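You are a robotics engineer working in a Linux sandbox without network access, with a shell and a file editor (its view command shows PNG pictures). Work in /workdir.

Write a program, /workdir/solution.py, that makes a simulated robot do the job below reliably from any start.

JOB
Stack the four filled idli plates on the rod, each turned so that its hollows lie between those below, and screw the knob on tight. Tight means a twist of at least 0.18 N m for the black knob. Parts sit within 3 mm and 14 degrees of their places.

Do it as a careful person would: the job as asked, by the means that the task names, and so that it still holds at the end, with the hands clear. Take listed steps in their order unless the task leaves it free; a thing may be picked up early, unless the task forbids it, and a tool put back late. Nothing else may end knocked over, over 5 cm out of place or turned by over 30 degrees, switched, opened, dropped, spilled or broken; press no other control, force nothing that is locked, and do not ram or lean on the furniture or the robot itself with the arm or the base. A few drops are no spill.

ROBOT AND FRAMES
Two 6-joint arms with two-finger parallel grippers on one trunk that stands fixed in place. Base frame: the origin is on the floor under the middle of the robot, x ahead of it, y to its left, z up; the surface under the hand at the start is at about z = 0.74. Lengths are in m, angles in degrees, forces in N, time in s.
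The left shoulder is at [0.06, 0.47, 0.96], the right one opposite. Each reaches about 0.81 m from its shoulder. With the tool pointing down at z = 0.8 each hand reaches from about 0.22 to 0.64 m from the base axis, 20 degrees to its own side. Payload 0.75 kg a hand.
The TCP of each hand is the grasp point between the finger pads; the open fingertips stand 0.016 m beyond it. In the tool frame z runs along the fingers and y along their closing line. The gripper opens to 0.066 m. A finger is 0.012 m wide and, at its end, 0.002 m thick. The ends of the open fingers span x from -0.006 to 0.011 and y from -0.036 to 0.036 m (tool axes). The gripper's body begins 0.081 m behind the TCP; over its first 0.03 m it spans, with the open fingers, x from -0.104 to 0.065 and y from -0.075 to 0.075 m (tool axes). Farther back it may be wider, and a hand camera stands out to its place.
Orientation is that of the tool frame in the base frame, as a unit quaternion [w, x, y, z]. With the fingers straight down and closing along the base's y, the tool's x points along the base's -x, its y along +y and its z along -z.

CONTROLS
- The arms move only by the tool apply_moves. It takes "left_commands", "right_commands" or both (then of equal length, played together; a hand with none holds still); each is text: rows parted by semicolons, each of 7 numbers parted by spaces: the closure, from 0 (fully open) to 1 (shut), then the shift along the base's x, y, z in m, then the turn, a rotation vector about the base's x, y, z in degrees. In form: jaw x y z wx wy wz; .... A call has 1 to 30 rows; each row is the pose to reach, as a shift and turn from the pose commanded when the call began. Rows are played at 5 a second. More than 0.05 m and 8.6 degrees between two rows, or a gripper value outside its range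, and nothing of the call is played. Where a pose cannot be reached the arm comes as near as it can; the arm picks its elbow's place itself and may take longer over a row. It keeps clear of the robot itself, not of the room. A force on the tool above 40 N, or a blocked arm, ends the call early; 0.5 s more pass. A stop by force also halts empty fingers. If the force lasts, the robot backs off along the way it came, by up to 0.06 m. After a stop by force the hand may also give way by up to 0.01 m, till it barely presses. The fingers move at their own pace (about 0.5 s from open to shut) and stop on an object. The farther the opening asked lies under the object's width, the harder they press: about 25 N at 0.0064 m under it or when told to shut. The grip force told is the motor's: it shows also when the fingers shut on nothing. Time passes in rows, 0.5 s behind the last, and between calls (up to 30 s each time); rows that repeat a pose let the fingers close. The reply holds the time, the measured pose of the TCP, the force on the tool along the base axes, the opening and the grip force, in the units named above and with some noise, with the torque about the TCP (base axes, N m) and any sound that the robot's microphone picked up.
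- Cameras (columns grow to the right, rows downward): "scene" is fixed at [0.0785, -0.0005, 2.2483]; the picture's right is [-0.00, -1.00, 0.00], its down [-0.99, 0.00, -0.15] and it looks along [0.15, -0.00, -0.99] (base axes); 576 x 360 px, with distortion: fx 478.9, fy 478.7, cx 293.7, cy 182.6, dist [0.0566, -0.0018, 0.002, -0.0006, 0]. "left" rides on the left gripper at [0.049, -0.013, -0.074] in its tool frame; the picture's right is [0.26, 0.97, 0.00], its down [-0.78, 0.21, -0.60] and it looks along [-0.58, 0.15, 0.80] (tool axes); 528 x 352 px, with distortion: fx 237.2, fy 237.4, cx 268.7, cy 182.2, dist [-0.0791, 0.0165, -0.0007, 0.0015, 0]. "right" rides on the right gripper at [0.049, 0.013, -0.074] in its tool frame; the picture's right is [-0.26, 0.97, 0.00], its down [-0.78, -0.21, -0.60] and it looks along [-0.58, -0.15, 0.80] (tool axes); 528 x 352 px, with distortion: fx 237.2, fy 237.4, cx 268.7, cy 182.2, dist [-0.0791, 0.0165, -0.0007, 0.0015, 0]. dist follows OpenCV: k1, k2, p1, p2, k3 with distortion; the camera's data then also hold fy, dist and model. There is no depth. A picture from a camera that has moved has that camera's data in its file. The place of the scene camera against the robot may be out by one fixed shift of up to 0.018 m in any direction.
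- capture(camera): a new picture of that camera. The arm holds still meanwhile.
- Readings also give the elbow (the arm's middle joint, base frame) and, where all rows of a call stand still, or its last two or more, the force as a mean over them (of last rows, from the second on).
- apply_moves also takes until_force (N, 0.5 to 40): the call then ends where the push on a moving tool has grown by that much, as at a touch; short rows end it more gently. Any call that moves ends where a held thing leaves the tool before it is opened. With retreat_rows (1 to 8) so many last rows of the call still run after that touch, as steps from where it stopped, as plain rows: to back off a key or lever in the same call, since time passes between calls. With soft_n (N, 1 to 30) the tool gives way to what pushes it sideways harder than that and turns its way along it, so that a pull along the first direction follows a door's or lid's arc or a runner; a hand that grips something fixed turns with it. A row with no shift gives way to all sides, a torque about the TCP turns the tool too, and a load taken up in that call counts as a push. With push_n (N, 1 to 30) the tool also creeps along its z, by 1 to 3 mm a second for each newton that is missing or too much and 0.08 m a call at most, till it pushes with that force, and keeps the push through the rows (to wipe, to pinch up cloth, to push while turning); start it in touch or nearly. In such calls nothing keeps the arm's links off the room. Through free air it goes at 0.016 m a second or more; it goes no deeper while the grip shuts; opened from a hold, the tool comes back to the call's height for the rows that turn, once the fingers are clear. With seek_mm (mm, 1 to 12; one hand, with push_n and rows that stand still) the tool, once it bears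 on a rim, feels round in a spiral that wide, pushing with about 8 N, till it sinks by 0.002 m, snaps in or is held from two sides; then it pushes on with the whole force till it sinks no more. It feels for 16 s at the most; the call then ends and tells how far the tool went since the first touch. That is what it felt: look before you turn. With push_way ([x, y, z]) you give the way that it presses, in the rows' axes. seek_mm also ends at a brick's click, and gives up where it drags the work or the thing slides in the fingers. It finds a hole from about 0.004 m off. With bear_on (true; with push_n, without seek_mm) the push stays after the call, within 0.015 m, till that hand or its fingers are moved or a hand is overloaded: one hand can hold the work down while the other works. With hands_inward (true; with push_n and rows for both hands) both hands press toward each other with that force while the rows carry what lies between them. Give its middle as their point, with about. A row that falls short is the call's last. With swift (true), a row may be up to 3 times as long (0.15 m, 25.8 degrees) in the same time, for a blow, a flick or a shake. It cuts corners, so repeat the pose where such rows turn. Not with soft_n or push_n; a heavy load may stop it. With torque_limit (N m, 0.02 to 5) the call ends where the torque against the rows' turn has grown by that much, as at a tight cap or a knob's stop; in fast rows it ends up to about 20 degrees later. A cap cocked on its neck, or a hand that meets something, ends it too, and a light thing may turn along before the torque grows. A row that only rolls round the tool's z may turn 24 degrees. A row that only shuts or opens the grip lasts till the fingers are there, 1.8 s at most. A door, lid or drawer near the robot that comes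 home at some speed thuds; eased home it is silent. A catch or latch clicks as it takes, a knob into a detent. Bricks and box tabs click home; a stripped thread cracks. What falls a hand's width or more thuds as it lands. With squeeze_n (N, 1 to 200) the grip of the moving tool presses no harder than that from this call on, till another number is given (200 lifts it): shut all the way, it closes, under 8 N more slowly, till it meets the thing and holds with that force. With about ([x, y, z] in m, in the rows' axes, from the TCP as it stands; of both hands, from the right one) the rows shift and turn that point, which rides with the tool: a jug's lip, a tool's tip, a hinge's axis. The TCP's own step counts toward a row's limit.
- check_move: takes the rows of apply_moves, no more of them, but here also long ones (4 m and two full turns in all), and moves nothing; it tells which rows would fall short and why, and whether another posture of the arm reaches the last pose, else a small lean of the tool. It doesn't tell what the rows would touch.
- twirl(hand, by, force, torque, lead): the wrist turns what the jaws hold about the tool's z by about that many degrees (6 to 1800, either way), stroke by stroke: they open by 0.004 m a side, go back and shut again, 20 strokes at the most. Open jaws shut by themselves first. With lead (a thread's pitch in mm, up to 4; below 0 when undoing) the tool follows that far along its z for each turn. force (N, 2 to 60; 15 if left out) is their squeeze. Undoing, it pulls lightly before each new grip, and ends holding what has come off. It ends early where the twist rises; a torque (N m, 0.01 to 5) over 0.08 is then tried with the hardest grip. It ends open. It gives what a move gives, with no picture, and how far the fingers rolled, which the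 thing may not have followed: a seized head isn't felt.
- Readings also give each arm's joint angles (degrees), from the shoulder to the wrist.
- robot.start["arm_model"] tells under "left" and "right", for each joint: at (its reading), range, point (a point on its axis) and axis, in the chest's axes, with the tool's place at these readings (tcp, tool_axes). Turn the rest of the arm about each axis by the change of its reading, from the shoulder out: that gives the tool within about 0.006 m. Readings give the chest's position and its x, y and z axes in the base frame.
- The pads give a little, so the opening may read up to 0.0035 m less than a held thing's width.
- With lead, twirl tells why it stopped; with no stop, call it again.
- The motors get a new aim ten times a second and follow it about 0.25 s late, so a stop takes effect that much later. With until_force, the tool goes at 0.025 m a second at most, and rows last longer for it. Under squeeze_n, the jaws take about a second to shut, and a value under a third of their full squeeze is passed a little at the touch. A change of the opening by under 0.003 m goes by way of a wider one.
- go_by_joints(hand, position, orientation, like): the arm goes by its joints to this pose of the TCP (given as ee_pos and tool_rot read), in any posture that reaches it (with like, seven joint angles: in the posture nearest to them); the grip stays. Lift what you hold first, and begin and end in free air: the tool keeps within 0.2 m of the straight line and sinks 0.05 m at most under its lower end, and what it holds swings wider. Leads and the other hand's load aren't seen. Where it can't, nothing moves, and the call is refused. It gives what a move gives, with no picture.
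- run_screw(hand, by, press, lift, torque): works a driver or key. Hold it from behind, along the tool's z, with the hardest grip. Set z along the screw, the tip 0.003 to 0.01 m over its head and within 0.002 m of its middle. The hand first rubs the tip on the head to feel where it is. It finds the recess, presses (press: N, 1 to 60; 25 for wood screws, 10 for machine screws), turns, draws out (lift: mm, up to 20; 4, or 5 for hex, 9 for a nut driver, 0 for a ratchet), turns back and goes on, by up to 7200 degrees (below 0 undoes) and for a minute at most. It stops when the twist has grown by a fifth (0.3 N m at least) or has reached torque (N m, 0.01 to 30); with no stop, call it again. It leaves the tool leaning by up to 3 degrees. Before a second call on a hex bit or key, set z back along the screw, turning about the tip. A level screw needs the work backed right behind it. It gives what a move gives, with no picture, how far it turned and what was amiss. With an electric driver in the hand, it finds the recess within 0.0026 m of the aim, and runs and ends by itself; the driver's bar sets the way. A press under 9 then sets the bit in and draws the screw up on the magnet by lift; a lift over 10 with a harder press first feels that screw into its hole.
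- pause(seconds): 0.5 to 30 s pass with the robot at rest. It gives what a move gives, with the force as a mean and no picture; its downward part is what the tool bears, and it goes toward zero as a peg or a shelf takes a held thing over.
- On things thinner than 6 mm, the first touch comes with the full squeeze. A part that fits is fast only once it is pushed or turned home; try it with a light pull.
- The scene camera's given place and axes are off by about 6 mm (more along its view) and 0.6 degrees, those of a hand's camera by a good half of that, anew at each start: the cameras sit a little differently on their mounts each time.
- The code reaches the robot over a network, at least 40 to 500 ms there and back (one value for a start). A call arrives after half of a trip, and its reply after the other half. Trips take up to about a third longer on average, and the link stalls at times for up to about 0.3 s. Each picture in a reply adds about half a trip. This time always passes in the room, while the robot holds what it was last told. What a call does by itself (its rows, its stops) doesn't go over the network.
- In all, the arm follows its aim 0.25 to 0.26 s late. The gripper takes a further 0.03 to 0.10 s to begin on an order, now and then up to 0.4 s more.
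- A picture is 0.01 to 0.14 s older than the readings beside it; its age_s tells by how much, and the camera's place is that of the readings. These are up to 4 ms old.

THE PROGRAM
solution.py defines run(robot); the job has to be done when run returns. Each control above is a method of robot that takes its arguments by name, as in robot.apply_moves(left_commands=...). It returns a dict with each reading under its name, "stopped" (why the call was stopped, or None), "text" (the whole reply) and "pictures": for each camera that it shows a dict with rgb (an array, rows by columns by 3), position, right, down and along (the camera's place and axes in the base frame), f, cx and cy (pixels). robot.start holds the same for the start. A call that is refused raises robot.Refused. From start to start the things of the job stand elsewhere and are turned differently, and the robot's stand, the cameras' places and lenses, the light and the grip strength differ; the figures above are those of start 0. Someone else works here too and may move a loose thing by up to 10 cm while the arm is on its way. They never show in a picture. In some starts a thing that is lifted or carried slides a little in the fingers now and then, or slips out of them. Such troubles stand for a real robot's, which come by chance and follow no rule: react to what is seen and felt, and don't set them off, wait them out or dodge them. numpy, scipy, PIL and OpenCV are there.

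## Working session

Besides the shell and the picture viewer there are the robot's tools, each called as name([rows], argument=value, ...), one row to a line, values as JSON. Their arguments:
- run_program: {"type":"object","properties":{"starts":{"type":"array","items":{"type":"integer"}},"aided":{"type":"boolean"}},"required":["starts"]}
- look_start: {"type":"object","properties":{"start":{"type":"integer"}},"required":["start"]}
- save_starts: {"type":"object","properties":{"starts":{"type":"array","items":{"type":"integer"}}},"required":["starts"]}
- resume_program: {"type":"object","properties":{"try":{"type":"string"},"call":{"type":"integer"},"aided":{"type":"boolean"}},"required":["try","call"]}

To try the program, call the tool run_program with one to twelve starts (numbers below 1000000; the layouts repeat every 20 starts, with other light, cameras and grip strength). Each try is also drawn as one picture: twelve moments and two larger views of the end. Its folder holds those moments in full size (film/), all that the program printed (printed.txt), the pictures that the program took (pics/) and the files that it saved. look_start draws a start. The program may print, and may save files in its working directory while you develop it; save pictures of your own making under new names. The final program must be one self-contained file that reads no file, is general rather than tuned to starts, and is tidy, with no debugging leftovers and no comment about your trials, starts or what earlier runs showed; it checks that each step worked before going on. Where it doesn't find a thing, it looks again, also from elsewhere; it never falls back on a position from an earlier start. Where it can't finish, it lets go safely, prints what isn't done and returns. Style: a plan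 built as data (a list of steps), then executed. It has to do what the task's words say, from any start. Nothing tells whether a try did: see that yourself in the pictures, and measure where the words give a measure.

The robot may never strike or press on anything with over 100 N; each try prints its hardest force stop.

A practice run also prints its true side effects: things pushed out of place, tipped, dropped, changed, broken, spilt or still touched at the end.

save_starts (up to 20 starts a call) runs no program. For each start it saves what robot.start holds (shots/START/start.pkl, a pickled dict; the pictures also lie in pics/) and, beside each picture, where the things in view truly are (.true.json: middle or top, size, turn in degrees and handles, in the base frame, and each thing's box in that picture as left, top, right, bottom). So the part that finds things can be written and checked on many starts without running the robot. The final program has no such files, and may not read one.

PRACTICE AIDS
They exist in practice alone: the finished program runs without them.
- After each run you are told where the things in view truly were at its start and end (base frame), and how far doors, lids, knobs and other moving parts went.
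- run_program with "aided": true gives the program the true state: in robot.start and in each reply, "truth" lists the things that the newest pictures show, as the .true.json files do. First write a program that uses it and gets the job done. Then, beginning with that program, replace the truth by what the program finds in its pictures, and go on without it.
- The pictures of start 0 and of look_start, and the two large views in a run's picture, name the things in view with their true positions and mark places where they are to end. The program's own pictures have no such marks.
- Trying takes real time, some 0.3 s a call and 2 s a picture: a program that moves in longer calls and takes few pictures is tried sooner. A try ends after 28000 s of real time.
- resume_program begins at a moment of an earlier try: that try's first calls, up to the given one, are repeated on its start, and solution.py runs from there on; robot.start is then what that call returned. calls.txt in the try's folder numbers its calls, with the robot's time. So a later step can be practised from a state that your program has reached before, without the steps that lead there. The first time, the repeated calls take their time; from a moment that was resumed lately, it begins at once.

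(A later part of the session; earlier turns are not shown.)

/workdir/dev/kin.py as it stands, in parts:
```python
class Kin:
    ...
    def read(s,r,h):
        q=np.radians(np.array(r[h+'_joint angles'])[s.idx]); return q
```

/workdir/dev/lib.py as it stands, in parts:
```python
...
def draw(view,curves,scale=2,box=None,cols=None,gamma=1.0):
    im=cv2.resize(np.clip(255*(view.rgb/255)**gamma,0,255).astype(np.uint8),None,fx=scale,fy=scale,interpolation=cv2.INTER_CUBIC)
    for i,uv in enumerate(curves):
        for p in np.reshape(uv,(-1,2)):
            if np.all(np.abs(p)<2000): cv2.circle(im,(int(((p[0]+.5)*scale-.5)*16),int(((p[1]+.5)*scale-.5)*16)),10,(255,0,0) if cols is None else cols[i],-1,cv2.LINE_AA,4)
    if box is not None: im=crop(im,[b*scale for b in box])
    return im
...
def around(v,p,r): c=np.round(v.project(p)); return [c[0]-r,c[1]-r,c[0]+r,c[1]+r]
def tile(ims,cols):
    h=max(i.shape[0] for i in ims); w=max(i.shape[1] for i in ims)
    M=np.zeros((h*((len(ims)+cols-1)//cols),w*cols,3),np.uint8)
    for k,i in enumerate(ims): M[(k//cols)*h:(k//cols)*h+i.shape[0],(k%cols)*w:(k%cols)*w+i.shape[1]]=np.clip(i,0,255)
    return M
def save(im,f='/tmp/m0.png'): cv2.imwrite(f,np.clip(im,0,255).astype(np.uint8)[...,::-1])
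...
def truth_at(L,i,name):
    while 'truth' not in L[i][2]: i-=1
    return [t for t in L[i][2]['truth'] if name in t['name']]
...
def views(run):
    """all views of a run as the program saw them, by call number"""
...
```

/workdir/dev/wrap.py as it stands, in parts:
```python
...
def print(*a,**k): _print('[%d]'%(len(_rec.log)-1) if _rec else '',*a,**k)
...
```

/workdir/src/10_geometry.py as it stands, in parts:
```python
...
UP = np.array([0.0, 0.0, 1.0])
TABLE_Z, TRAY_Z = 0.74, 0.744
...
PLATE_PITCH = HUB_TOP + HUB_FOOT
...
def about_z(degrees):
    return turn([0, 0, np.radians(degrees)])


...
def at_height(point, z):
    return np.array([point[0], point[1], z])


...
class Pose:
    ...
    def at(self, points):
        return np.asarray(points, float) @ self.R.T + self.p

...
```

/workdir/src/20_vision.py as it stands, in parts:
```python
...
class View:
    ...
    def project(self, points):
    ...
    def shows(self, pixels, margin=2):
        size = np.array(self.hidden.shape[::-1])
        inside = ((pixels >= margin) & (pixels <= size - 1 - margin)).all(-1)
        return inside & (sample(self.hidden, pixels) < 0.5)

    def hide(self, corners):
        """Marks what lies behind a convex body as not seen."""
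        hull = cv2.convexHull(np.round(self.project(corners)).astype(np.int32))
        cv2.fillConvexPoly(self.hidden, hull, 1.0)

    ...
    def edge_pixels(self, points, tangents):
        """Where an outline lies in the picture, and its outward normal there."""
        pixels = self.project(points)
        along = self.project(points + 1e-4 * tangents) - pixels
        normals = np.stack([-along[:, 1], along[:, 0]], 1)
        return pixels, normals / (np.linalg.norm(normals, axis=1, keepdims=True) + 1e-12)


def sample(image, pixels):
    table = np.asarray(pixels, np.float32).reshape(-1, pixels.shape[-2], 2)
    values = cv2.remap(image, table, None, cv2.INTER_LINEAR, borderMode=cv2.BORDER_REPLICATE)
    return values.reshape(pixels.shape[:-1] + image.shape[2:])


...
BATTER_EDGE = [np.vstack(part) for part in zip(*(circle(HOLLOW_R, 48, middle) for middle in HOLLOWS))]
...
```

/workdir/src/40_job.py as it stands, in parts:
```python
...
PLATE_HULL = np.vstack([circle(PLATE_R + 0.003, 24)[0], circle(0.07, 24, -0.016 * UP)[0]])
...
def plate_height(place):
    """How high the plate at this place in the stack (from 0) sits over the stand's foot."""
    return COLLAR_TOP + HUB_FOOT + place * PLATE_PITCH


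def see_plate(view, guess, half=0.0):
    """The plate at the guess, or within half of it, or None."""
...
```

```bash
cd /workdir; cat runs/017_start4/printed.txt | cut -c1-260; ls runs/017_start4 runs/017_start4/film
```

```text
[0] == exp 546.6
[4]   over [  5.2  10.8 -17.3] [ 0.9 -2.7  0.1] [  0.5  -1.1 178. ]
[7]   over [ -1.5  -0.  -27.3] [-0.2  0.3  0.1] [  1.3  -0.5 178.6]
[9]   over [ -0.3  -1.4 -11.3] [0.3 0.2 0.3] [  1.2  -0.3 179.4]
[15]   over [-1.   0.3  0.6] [-0.1  0.2  0.3] [  1.3  -0.3 179.7]
[19] turn roll -143.4 M [0.62, 0.11, 0.08] F [7.6, -12.0, 8.8] [0.375  0.0613 0.9443] 0.0302 | knob z 0.937 rel -145.0 stand ([0.374, 0.06, 0.835], -97.0, 0) []
[20] open roll -143.8 M [0.27, 0.13, 0.0] F [5.4, -7.4, 2.7] [0.3767 0.062  0.9439] 0.0467 | knob z 0.937 rel -145.0 stand ([0.374, 0.06, 0.835], -97.0, 0) []
[21] back roll 143.3 M [-0.21, -0.16, -0.05] F [-6.3, 7.2, -3.3] [0.3766 0.0629 0.9441] 0.0467 | knob z 0.937 rel -145.0 stand ([0.374, 0.06, 0.835], -97.0, 0) []
[23] turn roll -143.3 M [0.09, 0.01, 0.06] F [-1.0, -1.6, -0.1] [0.3741 0.0613 0.9425] 0.029 | knob z 0.936 rel -71.0 stand ([0.374, 0.06, 0.835], -98.0, 0) []
[24] open roll -144.0 M [0.1, -0.01, -0.02] F [-2.5, 1.4, -0.4] [0.3763 0.0626 0.9426] 0.046 | knob z 0.936 rel -71.0 stand ([0.374, 0.06, 0.835], -98.0, 0) []
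[25] back roll 143.3 M [-0.25, -0.18, -0.04] F [-3.7, 4.2, -2.8] [0.3764 0.0626 0.9427] 0.046 | knob z 0.936 rel -71.0 stand ([0.374, 0.06, 0.835], -98.0, 0) []
[27] turn roll -143.4 M [-0.21, -0.04, 0.06] F [1.7, -2.0, 2.7] [0.3766 0.0634 0.941 ] 0.0287 | knob z 0.935 rel 12.0 stand ([0.376, 0.062, 0.835], -108.0, 0) []
[28] open roll -144.1 M [0.02, -0.06, -0.01] F [-4.9, 5.5, -1.0] [0.3766 0.0632 0.9412] 0.046 | knob z 0.935 rel 11.0 stand ([0.376, 0.062, 0.835], -108.0, 0) []
[29] back roll 143.4 M [-0.04, 0.01, 0.0] F [-0.3, 0.5, -0.6] [0.3766 0.063  0.9414] 0.046 | knob z 0.935 rel 11.0 stand ([0.376, 0.062, 0.835], -108.0, 0) []
[31] turn roll -143.4 M [0.26, 0.14, 0.03] F [7.1, -9.2, 5.0] [0.3783 0.0633 0.9403] 0.0293 | knob z 0.934 rel 84.0 stand ([0.376, 0.062, 0.835], -108.0, 0) []
[32] open roll -143.9 M [0.28, 0.06, 0.02] F [7.0, -8.3, 3.0] [0.378  0.0631 0.9398] 0.0462 | knob z 0.934 rel 84.0 stand ([0.376, 0.062, 0.835], -108.0, 0) []
[33] back roll 143.3 M [0.07, 0.04, -0.01] F [1.3, -1.8, 0.8] [0.3772 0.0628 0.9407] 0.0462 | knob z 0.934 rel 84.0 stand ([0.376, 0.062, 0.835], -108.0, 0) []
[35] turn roll -143.5 M [0.28, 0.08, 0.04] F [2.2, -2.8, 0.0] [0.3775 0.0634 0.9393] 0.029 | knob z 0.933 rel 158.0 stand ([0.375, 0.062, 0.835], -109.0, 0) []
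[36] open roll -144.2 M [0.21, 0.05, 0.04] F [1.7, -2.7, 0.9] [0.3774 0.0633 0.9392] 0.0463 | knob z 0.933 rel 158.0 stand ([0.375, 0.062, 0.835], -109.0, 0) []
[37] back roll 143.5 M [0.08, 0.09, -0.01] F [1.2, -0.7, 0.7] [0.3772 0.0632 0.9393] 0.0463 | knob z 0.933 rel 158.0 stand ([0.375, 0.062, 0.835], -109.0, 0) []
[39] turn roll -143.3 M [-0.21, -0.09, 0.04] F [-1.9, 2.5, -0.2] [0.3777 0.0629 0.9385] 0.029 | knob z 0.932 rel -128.0 stand ([0.375, 0.062, 0.835], -110.0, 0) []
[40] open roll -143.8 M [0.25, 0.09, 0.06] F [2.3, -2.6, 1.9] [0.3776 0.0628 0.9384] 0.0459 | knob z 0.932 rel -129.0 stand ([0.375, 0.062, 0.835], -110.0, 0) []
[41] back roll 143.4 M [0.23, 0.19, 0.04] F [2.6, -3.9, 2.4] [0.3774 0.0628 0.9384] 0.0459 | knob z 0.932 rel -129.0 stand ([0.375, 0.062, 0.835], -110.0, 0) []
[43] turn roll -143.4 M [0.11, 0.13, 0.09] F [-0.8, 2.3, 0.1] [0.3777 0.0631 0.9375] 0.0288 | knob z 0.931 rel -56.0 stand ([0.375, 0.062, 0.835], -110.0, 0) []
[44] open roll -143.9 M [0.27, 0.08, 0.02] F [1.9, -2.7, 1.5] [0.3775 0.063  0.9374] 0.0459 | knob z 0.931 rel -56.0 stand ([0.375, 0.062, 0.835], -110.0, 0) []
[45] back roll 143.2 M [0.18, 0.21, 0.05] F [6.0, -7.3, 3.4] [0.3775 0.0623 0.9373] 0.0459 | knob z 0.931 rel -56.0 stand ([0.375, 0.062, 0.835], -110.0, 0) []
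[47]   stopped: stopped in row 14 (left hand): the torque grew by the amount asked; the commanded pose is now the measured one
[47] turn roll -26.7 M [0.22, 0.15, -0.17] F [3.2, -3.5, 2.2] [0.377  0.063  0.9369] 0.029 | knob z 0.93 rel 140.0 stand ([0.375, 0.061, 0.835], -116.0, 0) []
[47] 0386, -0.5549, 1.2527]
left joints allow a turn about the tool's z of: [150.0, -200.0]
chest position: [-0.0001, 0.0, 0.9598]
chest axes: [[1.0, 0.0, 0.0], [0.0, 1.0, 0.0], [0.0, 0.0, 1.0]]
stopped in row 14 (left hand): the torque grew by the amount asked; the commanded pose is now the measured one
[48] open roll -25.9 M [0.16, 0.05, -0.06] F [0.8, -2.6, 1.0] [0.3769 0.063  0.9368] 0.046 | knob z 0.93 rel 140.0 stand ([0.375, 0.061, 0.835], -116.0, 0) []
[49] back roll 82.5 M [-0.26, -0.14, -0.06] F [-9.7, 13.0, -4.0] [0.3769 0.0644 0.942 ] 0.046 | knob z 0.93 rel 140.0 stand ([0.375, 0.061, 0.835], -116.0, 0) []
[50] shut roll 82.6 M [0.02, -0.27, -0.02] F [-8.5, 12.8, -0.6] [0.3773 0.0636 0.9418] 0.0307 | knob z 0.931 rel 140.0 stand ([0.374, 0.062, 0.835], -116.0, 0) []
[51] step 0 {} roll 82.9 M [0.15, 0.29, -0.06] F [-4.5, 7.1, 0.7] [0.3774 0.0636 0.9418] 0.0307 | knob z 0.931 rel 140.0 stand ([0.374, 0.062, 0.835], -116.0, 0) []
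[52] step 1.5 {} roll 81.9 M [0.28, 0.35, 0.11] F [-2.9, 3.0, 2.8] [0.3768 0.0632 0.9417] 0.0307 | knob z 0.931 rel 140.0 stand ([0.374, 0.061, 0.835], -117.0, 0) []
[53] step 1.5 {} roll 80.6 M [0.57, 0.51, 0.2] F [2.1, -4.4, 6.0] [0.3765 0.0625 0.9414] 0.0307 | knob z 0.93 rel 140.0 stand ([0.373, 0.061, 0.835], -118.0, 0) []
[54] step 1.5 {} roll 79.2 M [0.37, 0.42, 0.2] F [1.6, -3.0, 5.9] [0.3765 0.0624 0.9414] 0.0307 | knob z 0.93 rel 138.0 stand ([0.373, 0.061, 0.835], -118.0, 0) []
[55] step 1.5 {} roll 77.7 M [0.48, 0.14, 0.13] F [1.7, -3.2, 5.1] [0.3765 0.0623 0.9414] 0.0307 | knob z 0.93 rel 137.0 stand ([0.373, 0.061, 0.835], -118.0, 0) []
[56] step 1.5 {} roll 76.5 M [0.23, 0.36, 0.25] F [2.8, -2.6, 6.0] [0.3765 0.0623 0.9414] 0.0307 | knob z 0.93 rel 135.0 stand ([0.373, 0.061, 0.835], -118.0, 0) []
[57] step 1.5 {} roll 74.9 M [0.28, -0.05, 0.2] F [-1.9, 0.2, 3.6] [0.3766 0.0622 0.9414] 0.0307 | knob z 0.93 rel 134.0 stand ([0.373, 0.061, 0.835], -118.0, 0) []
[58] step -2 {} roll 75.2 M [-0.33, -0.11, -0.22] F [-6.1, 10.1, 0.5] [0.3765 0.0622 0.9414] 0.0307 | knob z 0.93 rel 134.0 stand ([0.373, 0.061, 0.835], -118.0, 0) []
[59] push roll 75.6 M [0.45, 0.36, -0.04] F [-0.6, -1.9, 12.2] [0.3767 0.0622 0.9413] 0.0307 | knob z 0.93 rel 134.0 stand ([0.373, 0.061, 0.835], -118.0, 0) []
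[60] tighten 10 0.3 roll 57.7 M [0.35, 0.33, 0.4] F [3.9, -6.9, 17.5] [0.3773 0.0623 0.9411] 0.0307 | knob z 0.93 rel 118.0 stand ([0.374, 0.061, 0.835], -119.0, 0) []
[60] ['chest position: [-0.0003, 0.0001, 0.9598]', 'chest axes: [[1.0, 0.0, 0.0003], [0.0, 1.0, -0.0001], [-0.0003, 0.0001, 1.0]]']
[61] step 0 {} roll 57.2 M [0.4, 0.33, 0.3] F [3.5, -7.0, 16.0] [0.3774 0.0623 0.9411] 0.0307 | knob z 0.93 rel 117.0 stand ([0.374, 0.061, 0.835], -119.0, 0) []
[62] step -1.5 {} roll 57.2 M [0.37, 0.29, -0.04] F [4.8, -7.5, 15.6] [0.3774 0.0623 0.9411] 0.0307 | knob z 0.93 rel 117.0 stand ([0.374, 0.061, 0.835], -119.0, 0) []
[63] push roll 57.2 M [0.39, 0.31, -0.05] F [3.8, -6.8, 15.0] [0.3774 0.0623 0.9411] 0.0307 | knob z 0.93 rel 117.0 stand ([0.374, 0.061, 0.835], -119.0, 0) []
[64] tighten 10 0.5 roll 39.7 M [0.17, 0.14, 0.58] F [5.5, -7.8, 13.5] [0.3791 0.0622 0.9412] 0.0307 | knob z 0.93 rel 104.0 stand ([0.376, 0.061, 0.835], -123.0, 0) []
[64] ['chest position: [-0.0002, 0.0, 0.9598]', 'chest axes: [[1.0, 0.0, 0.0002], [0.0, 1.0, 0.0], [-0.0002, 0.0, 1.0]]']
[65] step 0 {} roll 39.1 M [0.21, 0.21, 0.43] F [5.0, -7.0, 14.6] [0.3791 0.0622 0.9412] 0.0307 | knob z 0.93 rel 104.0 stand ([0.376, 0.061, 0.835], -123.0, 0) []
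[66] step -1.5 {} roll 38.9 M [-0.16, -0.12, -0.01] F [-0.7, 2.6, 9.4] [0.379  0.0622 0.9412] 0.0307 | knob z 0.93 rel 104.0 stand ([0.376, 0.061, 0.835], -123.0, 0) []
[67] push roll 39.0 M [0.68, 0.33, 0.09] F [2.9, -5.7, 25.4] [0.3794 0.062  0.941 ] 0.0307 | knob z 0.93 rel 104.0 stand ([0.376, 0.061, 0.835], -123.0, 0) []
[68] tighten 20 0.7 roll 22.0 M [-0.25, 0.11, 0.77] F [2.5, -1.8, 21.6] [0.3838 0.0602 0.9407] 0.0307 | knob z 0.93 rel 96.0 stand ([0.38, 0.059, 0.835], -130.0, 0) []
[68] ['chest position: [-0.0003, -0.0001, 0.9598]', 'chest axes: [[1.0, 0.0, 0.0002], [0.0, 1.0, 0.0001], [-0.0002, -0.0001, 1.0]]']
[69] step 0 {} roll 21.3 M [-0.19, 0.12, 0.57] F [1.8, -2.2, 22.0] [0.3837 0.0602 0.9407] 0.0307 | knob z 0.93 rel 95.0 stand ([0.38, 0.059, 0.835], -130.0, 0) []
[70] step -1.5 {} roll 21.0 M [0.04, 0.33, 0.19] F [7.5, -8.0, 25.9] [0.3838 0.0602 0.9406] 0.0307 | knob z 0.93 rel 95.0 stand ([0.38, 0.059, 0.835], -130.0, 0) []
[71] push roll 21.0 M [0.13, 0.31, 0.11] F [2.9, -4.5, 33.7] [0.3841 0.0599 0.9405] 0.0307 | knob z 0.93 rel 95.0 stand ([0.381, 0.059, 0.835], -130.0, 0) []
[72]   stopped: stopped in row 13 (left hand): the force on the tool passed its limit at 40 N (the readings are from after the stop); the commanded pose is now the measured one
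[72] tighten 30 1.2 roll 9.0 M [-0.16, -0.44, -0.08] F [-1.7, 1.5, -0.3] [0.3846 0.0587 0.9352] 0.0284 | knob z 0.93 rel 95.0 stand ([0.381, 0.059, 0.835], -131.0, 0) []
[72] ['stops so far: 1, the hardest at 40 N', 'stopped in row 13 (left hand): the force on the tool passed its limit at 40 N (the readings are from after the stop); the commanded pose is now the measured one']
[73] step 0 {} roll 9.1 M [0.11, -0.25, -0.08] F [-2.1, 1.7, 0.0] [0.3844 0.0588 0.9351] 0.0285 | knob z 0.93 rel 95.0 stand ([0.381, 0.059, 0.835], -131.0, 0) []
[74] step -1.5 {} roll 10.2 M [0.01, -0.15, -0.27] F [-0.9, 1.6, 0.0] [0.3846 0.059  0.9352] 0.0285 | knob z 0.93 rel 95.0 stand ([0.381, 0.059, 0.835], -130.0, 0) []
[75] open roll 10.9 M [0.02, -0.08, -0.01] F [-1.1, 0.3, 0.3] [0.3846 0.0589 0.9352] 0.0465 | knob z 0.93 rel 95.0 stand ([0.381, 0.059, 0.835], -130.0, 0) []
runs/017_start4:
calls.txt
film
film.png
log.pkl
pics
printed.txt
solution.py
states.pkl

runs/017_start4/film:
00_546s.png
01_575s.png
02_575s.png
03_606s.png
04_606s.png
05_640s.png
06_640s.png
07_674s.png
08_674s.png
09_713s.png
10_713s.png
11_727s.png
```

```bash
cd /workdir; grep -n "SEAT\|==" runs/011_start4/printed.txt runs/011_start9/printed.txt | cut -c1-150; grep -n "steer\|ROD\|fused\|local" runs/011_start9/printed.txt | head -70 | cut -c1-150
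```

```text
runs/011_start4/printed.txt:1:[0] == check the hand cameras 0.0
runs/011_start4/printed.txt:2:[8] == find the stand and the plates 17.1
runs/011_start4/printed.txt:3:[9] == bring the stand within reach 17.1
runs/011_start4/printed.txt:4:[31] == stack plate 1 58.9
runs/011_start4/printed.txt:20:[81] SEAT [-0.7 -2.   3.3] -0.1
runs/011_start4/printed.txt:21:[81] == stack plate 2 130.4
runs/011_start4/printed.txt:37:[140] SEAT [ 2.  -0.4 -1. ] -4.5
runs/011_start4/printed.txt:38:[140] == stack plate 3 216.8
runs/011_start4/printed.txt:55:[214] SEAT [0.5 1.2 0.1] -0.8
runs/011_start4/printed.txt:56:[214] == stack plate 4 313.6
runs/011_start4/printed.txt:71:[282] SEAT [ 0.  -0.  -1.5] -0.6
runs/011_start9/printed.txt:1:[0] == check the hand cameras 0.0
runs/011_start9/printed.txt:2:[8] == find the stand and the plates 19.9
runs/011_start9/printed.txt:3:[9] == bring the stand within reach 19.9
runs/011_start9/printed.txt:4:[32] == stack plate 1 68.8
runs/011_start9/printed.txt:25:[131] SEAT [-2.4 -0.4 -0.4] -0.3
runs/011_start9/printed.txt:26:[131] == stack plate 2 225.4
runs/011_start9/printed.txt:43:[200] SEAT [ 1.4  1.7 -0.5] 0.8
runs/011_start9/printed.txt:44:[200] == stack plate 3 350.8
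runs/011_start9/printed.txt:60:[272] SEAT [-0.8 -0.7 -0.5] -3.4
runs/011_start9/printed.txt:61:[272] == stack plate 4 468.6
runs/011_start9/printed.txt:76:[334] SEAT [-0.4  0.2 -1.7] 4.0
5:[61] ROD [-1.  -5.1] 0.54
6:[61]   local [ -6.1  14.4 -60.7] [ 2.6 -0.4] 78.5
7:[63] ROD [0.1 0.4] 0.49
8:[63]   local [ -7.1  11.3 -60.9] [ 2.4 -1. ] 77.8
9:[63]   fused [-10.1  11.1 -61.9] [ 1.3 -1.2]
10:[72]   steer 188.0 [  1.9   0.  187.1] [-0.  -0.1  0.2] [2.8, -10.1, -0.2]
11:[81]   steer 172.0 [  1.2   0.9 169.5] [0.2 0.1 0.1] [2.1, -4.6, -2.9]
12:[90]   steer 172.0 [ -0.9   0.5 171.4] [-0.3  0.2  0.1] [0.7, -3.8, 0.4]
13:[99]   steer 172.0 [ -0.   -1.1 173.7] [-0.1 -0.3 -0. ] [1.0, -0.3, -7.1]
14:[107]   steer 172.0 [  0.6  -0.3 171.9] [ 0.  -0.1 -0.1] [-0.6, -1.1, 1.4]
15:[109]   steer 159.9 [  1.1  -0.9 161.7] [-0.2 -0.2  0.2] [0.4, -1.4, 3.1]
16:[111]   steer 149.7 [  1.1  -0.9 151.6] [-0.3 -0.2  0.3] [0.2, -1.5, 3.3]
17:[113]   steer 139.6 [  3.    1.1 137.5] [ 0.2 -0.1 -0.5] [0.6, -1.6, 3.2]
18:[115]   steer 111.5 [  3.2   1.4 105.7] [ 0.3  0.2 -0.3] [-0.9, 1.7, 1.8]
19:[117]   steer 79.7 [ 4.4  1.8 74.6] [ 1.   0.3 -0.4] [0.1, -2.1, 3.0]
20:[119]   steer 48.6 [ 3.5  1.8 46.4] [-0.2  0.1 -0.1] [-1.5, -1.8, 2.2]
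21:[121]   steer 20.4 [ 4.4  2.  15.4] [ 0.6  0.4 -0.1] [-4.1, 11.8, 3.4]
22:[123]   steer 4.0 [1.  0.6 0.9] [0.1 0.1 0.2] [-5.6, 12.0, 4.2]
23:[125]   steer -5.1 [-1.6 -0.1 -0.4] [-0.  0. -0.] [-6.3, 12.8, 8.6]
24:[127]   steer -6.4 [-2.6 -0.6 -0.5] [ 0.   0.1 -0.5] [-1.1, 0.5, 10.4]
27:[158] ROD [0.6 0.4] 0.6
28:[158]   local [ -3.   -7.8 -61.5] [-0.5  2.9] 41.3
29:[160] ROD [ 0.  -0.3] 0.47
30:[160]   local [ -3.1  -7.4 -64.2] [-0.3  2.7] 41.1
31:[160]   fused [ -3.8  -7.5 -63.5] [-0.4  2.9]
32:[169]   steer 152.0 [ 1.000e-01 -6.000e-01  1.515e+02] [-0.1  0.2  0.2] [-1.5, 1.8, -6.6]
33:[178]   steer 129.0 [ -0.   -1.  131.6] [-0.3 -0.1 -0.4] [3.1, -5.0, -6.4]
34:[180]   steer 119.6 [ -0.2  -0.7 125.1] [-0.5 -0.4 -0.1] [7.1, -6.3, 1.2]
35:[182]   steer 113.1 [  0.2  -1.2 119.3] [-0.6 -0.4  0. ] [2.6, -2.2, 1.2]
36:[184]   steer 107.3 [ 1.000e-01 -1.500e+00  1.084e+02] [-0.3 -0.2 -0.2] [0.7, -0.8, 3.5]
37:[186]   steer 82.4 [-1.4 -3.1 80.8] [ 0.2 -0.  -0.1] [2.5, -3.7, 2.8]
38:[188]   steer 54.8 [-2.1 -4.2 50.8] [ 0.3 -0.  -0.1] [1.8, -2.3, 2.9]
39:[190]   steer 24.8 [-2.3 -5.  19.4] [ 0.5  0.  -0. ] [1.5, -1.4, 2.5]
40:[192]   steer 4.0 [-0.5 -1.4  1.8] [-0.2  0.2  0.5] [-2.0, 2.1, 2.8]
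41:[194]   steer -4.2 [ 0.3 -0.8 -0.1] [-0.1 -0.   0.1] [-10.7, 13.8, 4.1]
42:[196]   steer -6.1 [ 1.7  2.2 -0.3] [ 0.  -0.2  0.6] [-5.5, 8.8, 8.4]
45:[231] ROD [ 0.5 -0.6] 0.51
46:[231]   local [ -3.3  -2.9 -60.8] [ 2.1 -3.3] 36.9
47:[233] ROD [-0.5 -0.3] 0.5
48:[233]   local [ -3.7  -2.8 -60.7] [ 2.  -3.2] 37.0
49:[233]   fused [ -3.9  -2.6 -60.1] [ 1.8 -3.6]
50:[242]   steer 116.0 [  0.9  -1.  114.6] [-0.3 -0.1  0.3] [7.5, 9.6, -1.0]
51:[245]   steer 93.0 [-1.2  1.6 93.2] [0.6 0.  0.3] [1.4, 2.1, 3.7]
52:[254]   steer 93.0 [ 0.   0.1 93.7] [-0.1 -0.1 -0.1] [1.7, 1.9, -4.2]
53:[256]   steer 81.7 [-0.4  2.5 86.6] [ 0.8  0.1 -0.2] [2.2, 2.6, 3.0]
54:[258]   steer 74.6 [-0.4 -0.8 74.7] [ 0.2 -0.1 -0.2] [2.2, 2.2, 4.1]
55:[260]   steer 48.7 [-1.  -0.6 46.8] [ 0.2 -0.  -0.1] [3.4, 4.5, 3.9]
56:[262]   steer 20.8 [-2.2 -1.1 18. ] [-0.   0.1  0.1] [3.9, 1.8, 3.5]
57:[264]   steer 4.0 [-2.3 -1.2  0.8] [-0.5  0.3  0. ] [4.4, 2.4, 4.1]
58:[266]   steer -5.2 [-0.3  0.  -0.6] [-0.8  0.6  0.2] [2.2, -0.2, 16.3]
59:[268]   steer -6.6 [ 0.   0.2 -0.5] [-0.7  0.5  0.1] [5.5, 1.8, 18.2]
62:[296] ROD [-0.5 -1.7] 0.35
63:[296]   local [ -8.5  -2.  -61.8] [3.7 0.2] 45.2
64:[298] ROD [-0.1 -0.3] 0.46
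65:[298]   local [ -8.8  -2.5 -64.5] [3.8 0.4] 45.1
66:[298]   fused [ -8.9  -3.3 -63.1] [ 3.7 -0.2]
67:[304]   steer 80.0 [-0.6 -0.3 79.6] [-0.3 -0.1  0.4] [9.1, 11.7, 1.3]
68:[313]   steer 57.0 [-1.5  0.  55.6] [-0.   0.3 -0. ] [6.2, 8.7, -2.2]
69:[318]   steer 57.0 [ 0.4  0.3 57.5] [-0.  -0.2  0.1] [1.5, 1.9, -5.4]
70:[320]   steer 45.5 [ 0.6 -1.3 49.6] [ 0.1 -0.3  0.1] [3.3, 3.8, 3.8]
71:[322]   steer 37.6 [ 0.2  0.1 38.3] [ 0.1 -0.2  0. ] [1.2, 0.2, 3.2]
72:[324]   steer 12.3 [-0.2  0.4 12.2] [ 0.2 -0.5 -0. ] [3.6, 2.6, 4.8]
73:[326]   steer 4.0 [-0.3 -0.2  2.9] [ 0.1 -0.   0.1] [1.8, -0.5, 2.8]
74:[328]   steer -3.1 [-0.3  0.3 -1.8] [-0.1  0.2  0.1] [4.5, 3.7, 8.3]
75:[330]   steer -7.8 [ 0.3  1.7 -1.8] [-0.7  0.8 -0.1] [2.1, 1.7, 17.0]
```

```bash
cd /workdir; cat > /tmp/t1.py <<'E'
exec(open('/workdir/dev/lib.py').read())
def see_stagger(view, top):
    view.hide(top.at(PLATE_HULL))
    yaws, scores = np.arange(0, 90, 1.5), []
    for yaw in yaws:
        below = top @ Pose(-PLATE_PITCH * UP, about_z(-yaw))
        pixels, normals = view.edge_pixels(below.at(BATTER_EDGE[0]), BATTER_EDGE[1] @ below.R.T)
        step = (sample(view.tone, pixels - 1.5 * normals) - sample(view.tone, pixels + 1.5 * normals)).mean(1)
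        scores.append((np.clip(step, -20, 20) * view.shows(pixels)).sum())
    return yaws[np.argmax(scores)], np.array(scores)
ims=[]
for run,calls in (('011_start4',(140,214,282)),('011_start9',(200,272,334))):
    L,V,job=views(run)
    for k,c in enumerate(calls):
        v=V[c]
        T=sorted([t for t in truth_at(L,c,'plate') ],key=lambda t:-t['centre'][2])
        top=see_plate(v,Pose(at_height(job.stand.p,TABLE_Z+plate_height(k+1))),0.05)
        yaw,s=see_stagger(v,top)
        print(run,c,yaw,(T[0]['yaw']-T[1]['yaw'])%90,s.max().round(),np.round(s[::3]))
        below = top @ Pose(-PLATE_PITCH * UP, about_z(-yaw)); px=v.project(below.at(BATTER_EDGE[0]))
        ims.append(draw(v,[px[v.shows(px)]],3,around(v,below.p,85),gamma=0.6))
save(tile(ims,3))
E
python3 /tmp/t1.py
```

```text
011_start4 140 40.5 43.0 440.0 [-40. -45. -56. -39.   2.  14.  78. 109. 250. 440. 420. 154.  15. -25. -33. -23. -18. -51. -61. -53.]
011_start4 214 43.5 44.0 380.0 [-104. -127. -132. -110. -104. -103.  -65.  -36.  -11.  201.  380.  211.   66.   27.   17.  -15.  -96. -112. -114.  -82.]
011_start4 282 43.5 44.0 640.0 [-67. -63.  -3.  -4.   4.   6.  34.  15. 146. 465. 620. 347.  93.   2. -11. -53. -58. -78. -69. -93.]
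011_start9 200 43.5 45.0 320.0 [-47. -51. -36. -48. -73. -31. -26.   7.  21. 166. 320. 252.  43.  -9.  -9. -28. -37. -42. -37. -31.]
011_start9 272 45.0 42.0 449.0 [-132.  -90.  -86.  -93.  -82.  -56.  -21.   44.  167.  380.  449.  211.   17.  -43.  -61. -151. -191. -191. -187. -174.]
011_start9 334 48.0 49.0 720.0 [ -78.  -36.  -86. -112. -113. -105.  -74.  -18.   38.  156.  505.  700.  497.  198.   96.   10.  -10.  -15.  -43.  -57.]
```

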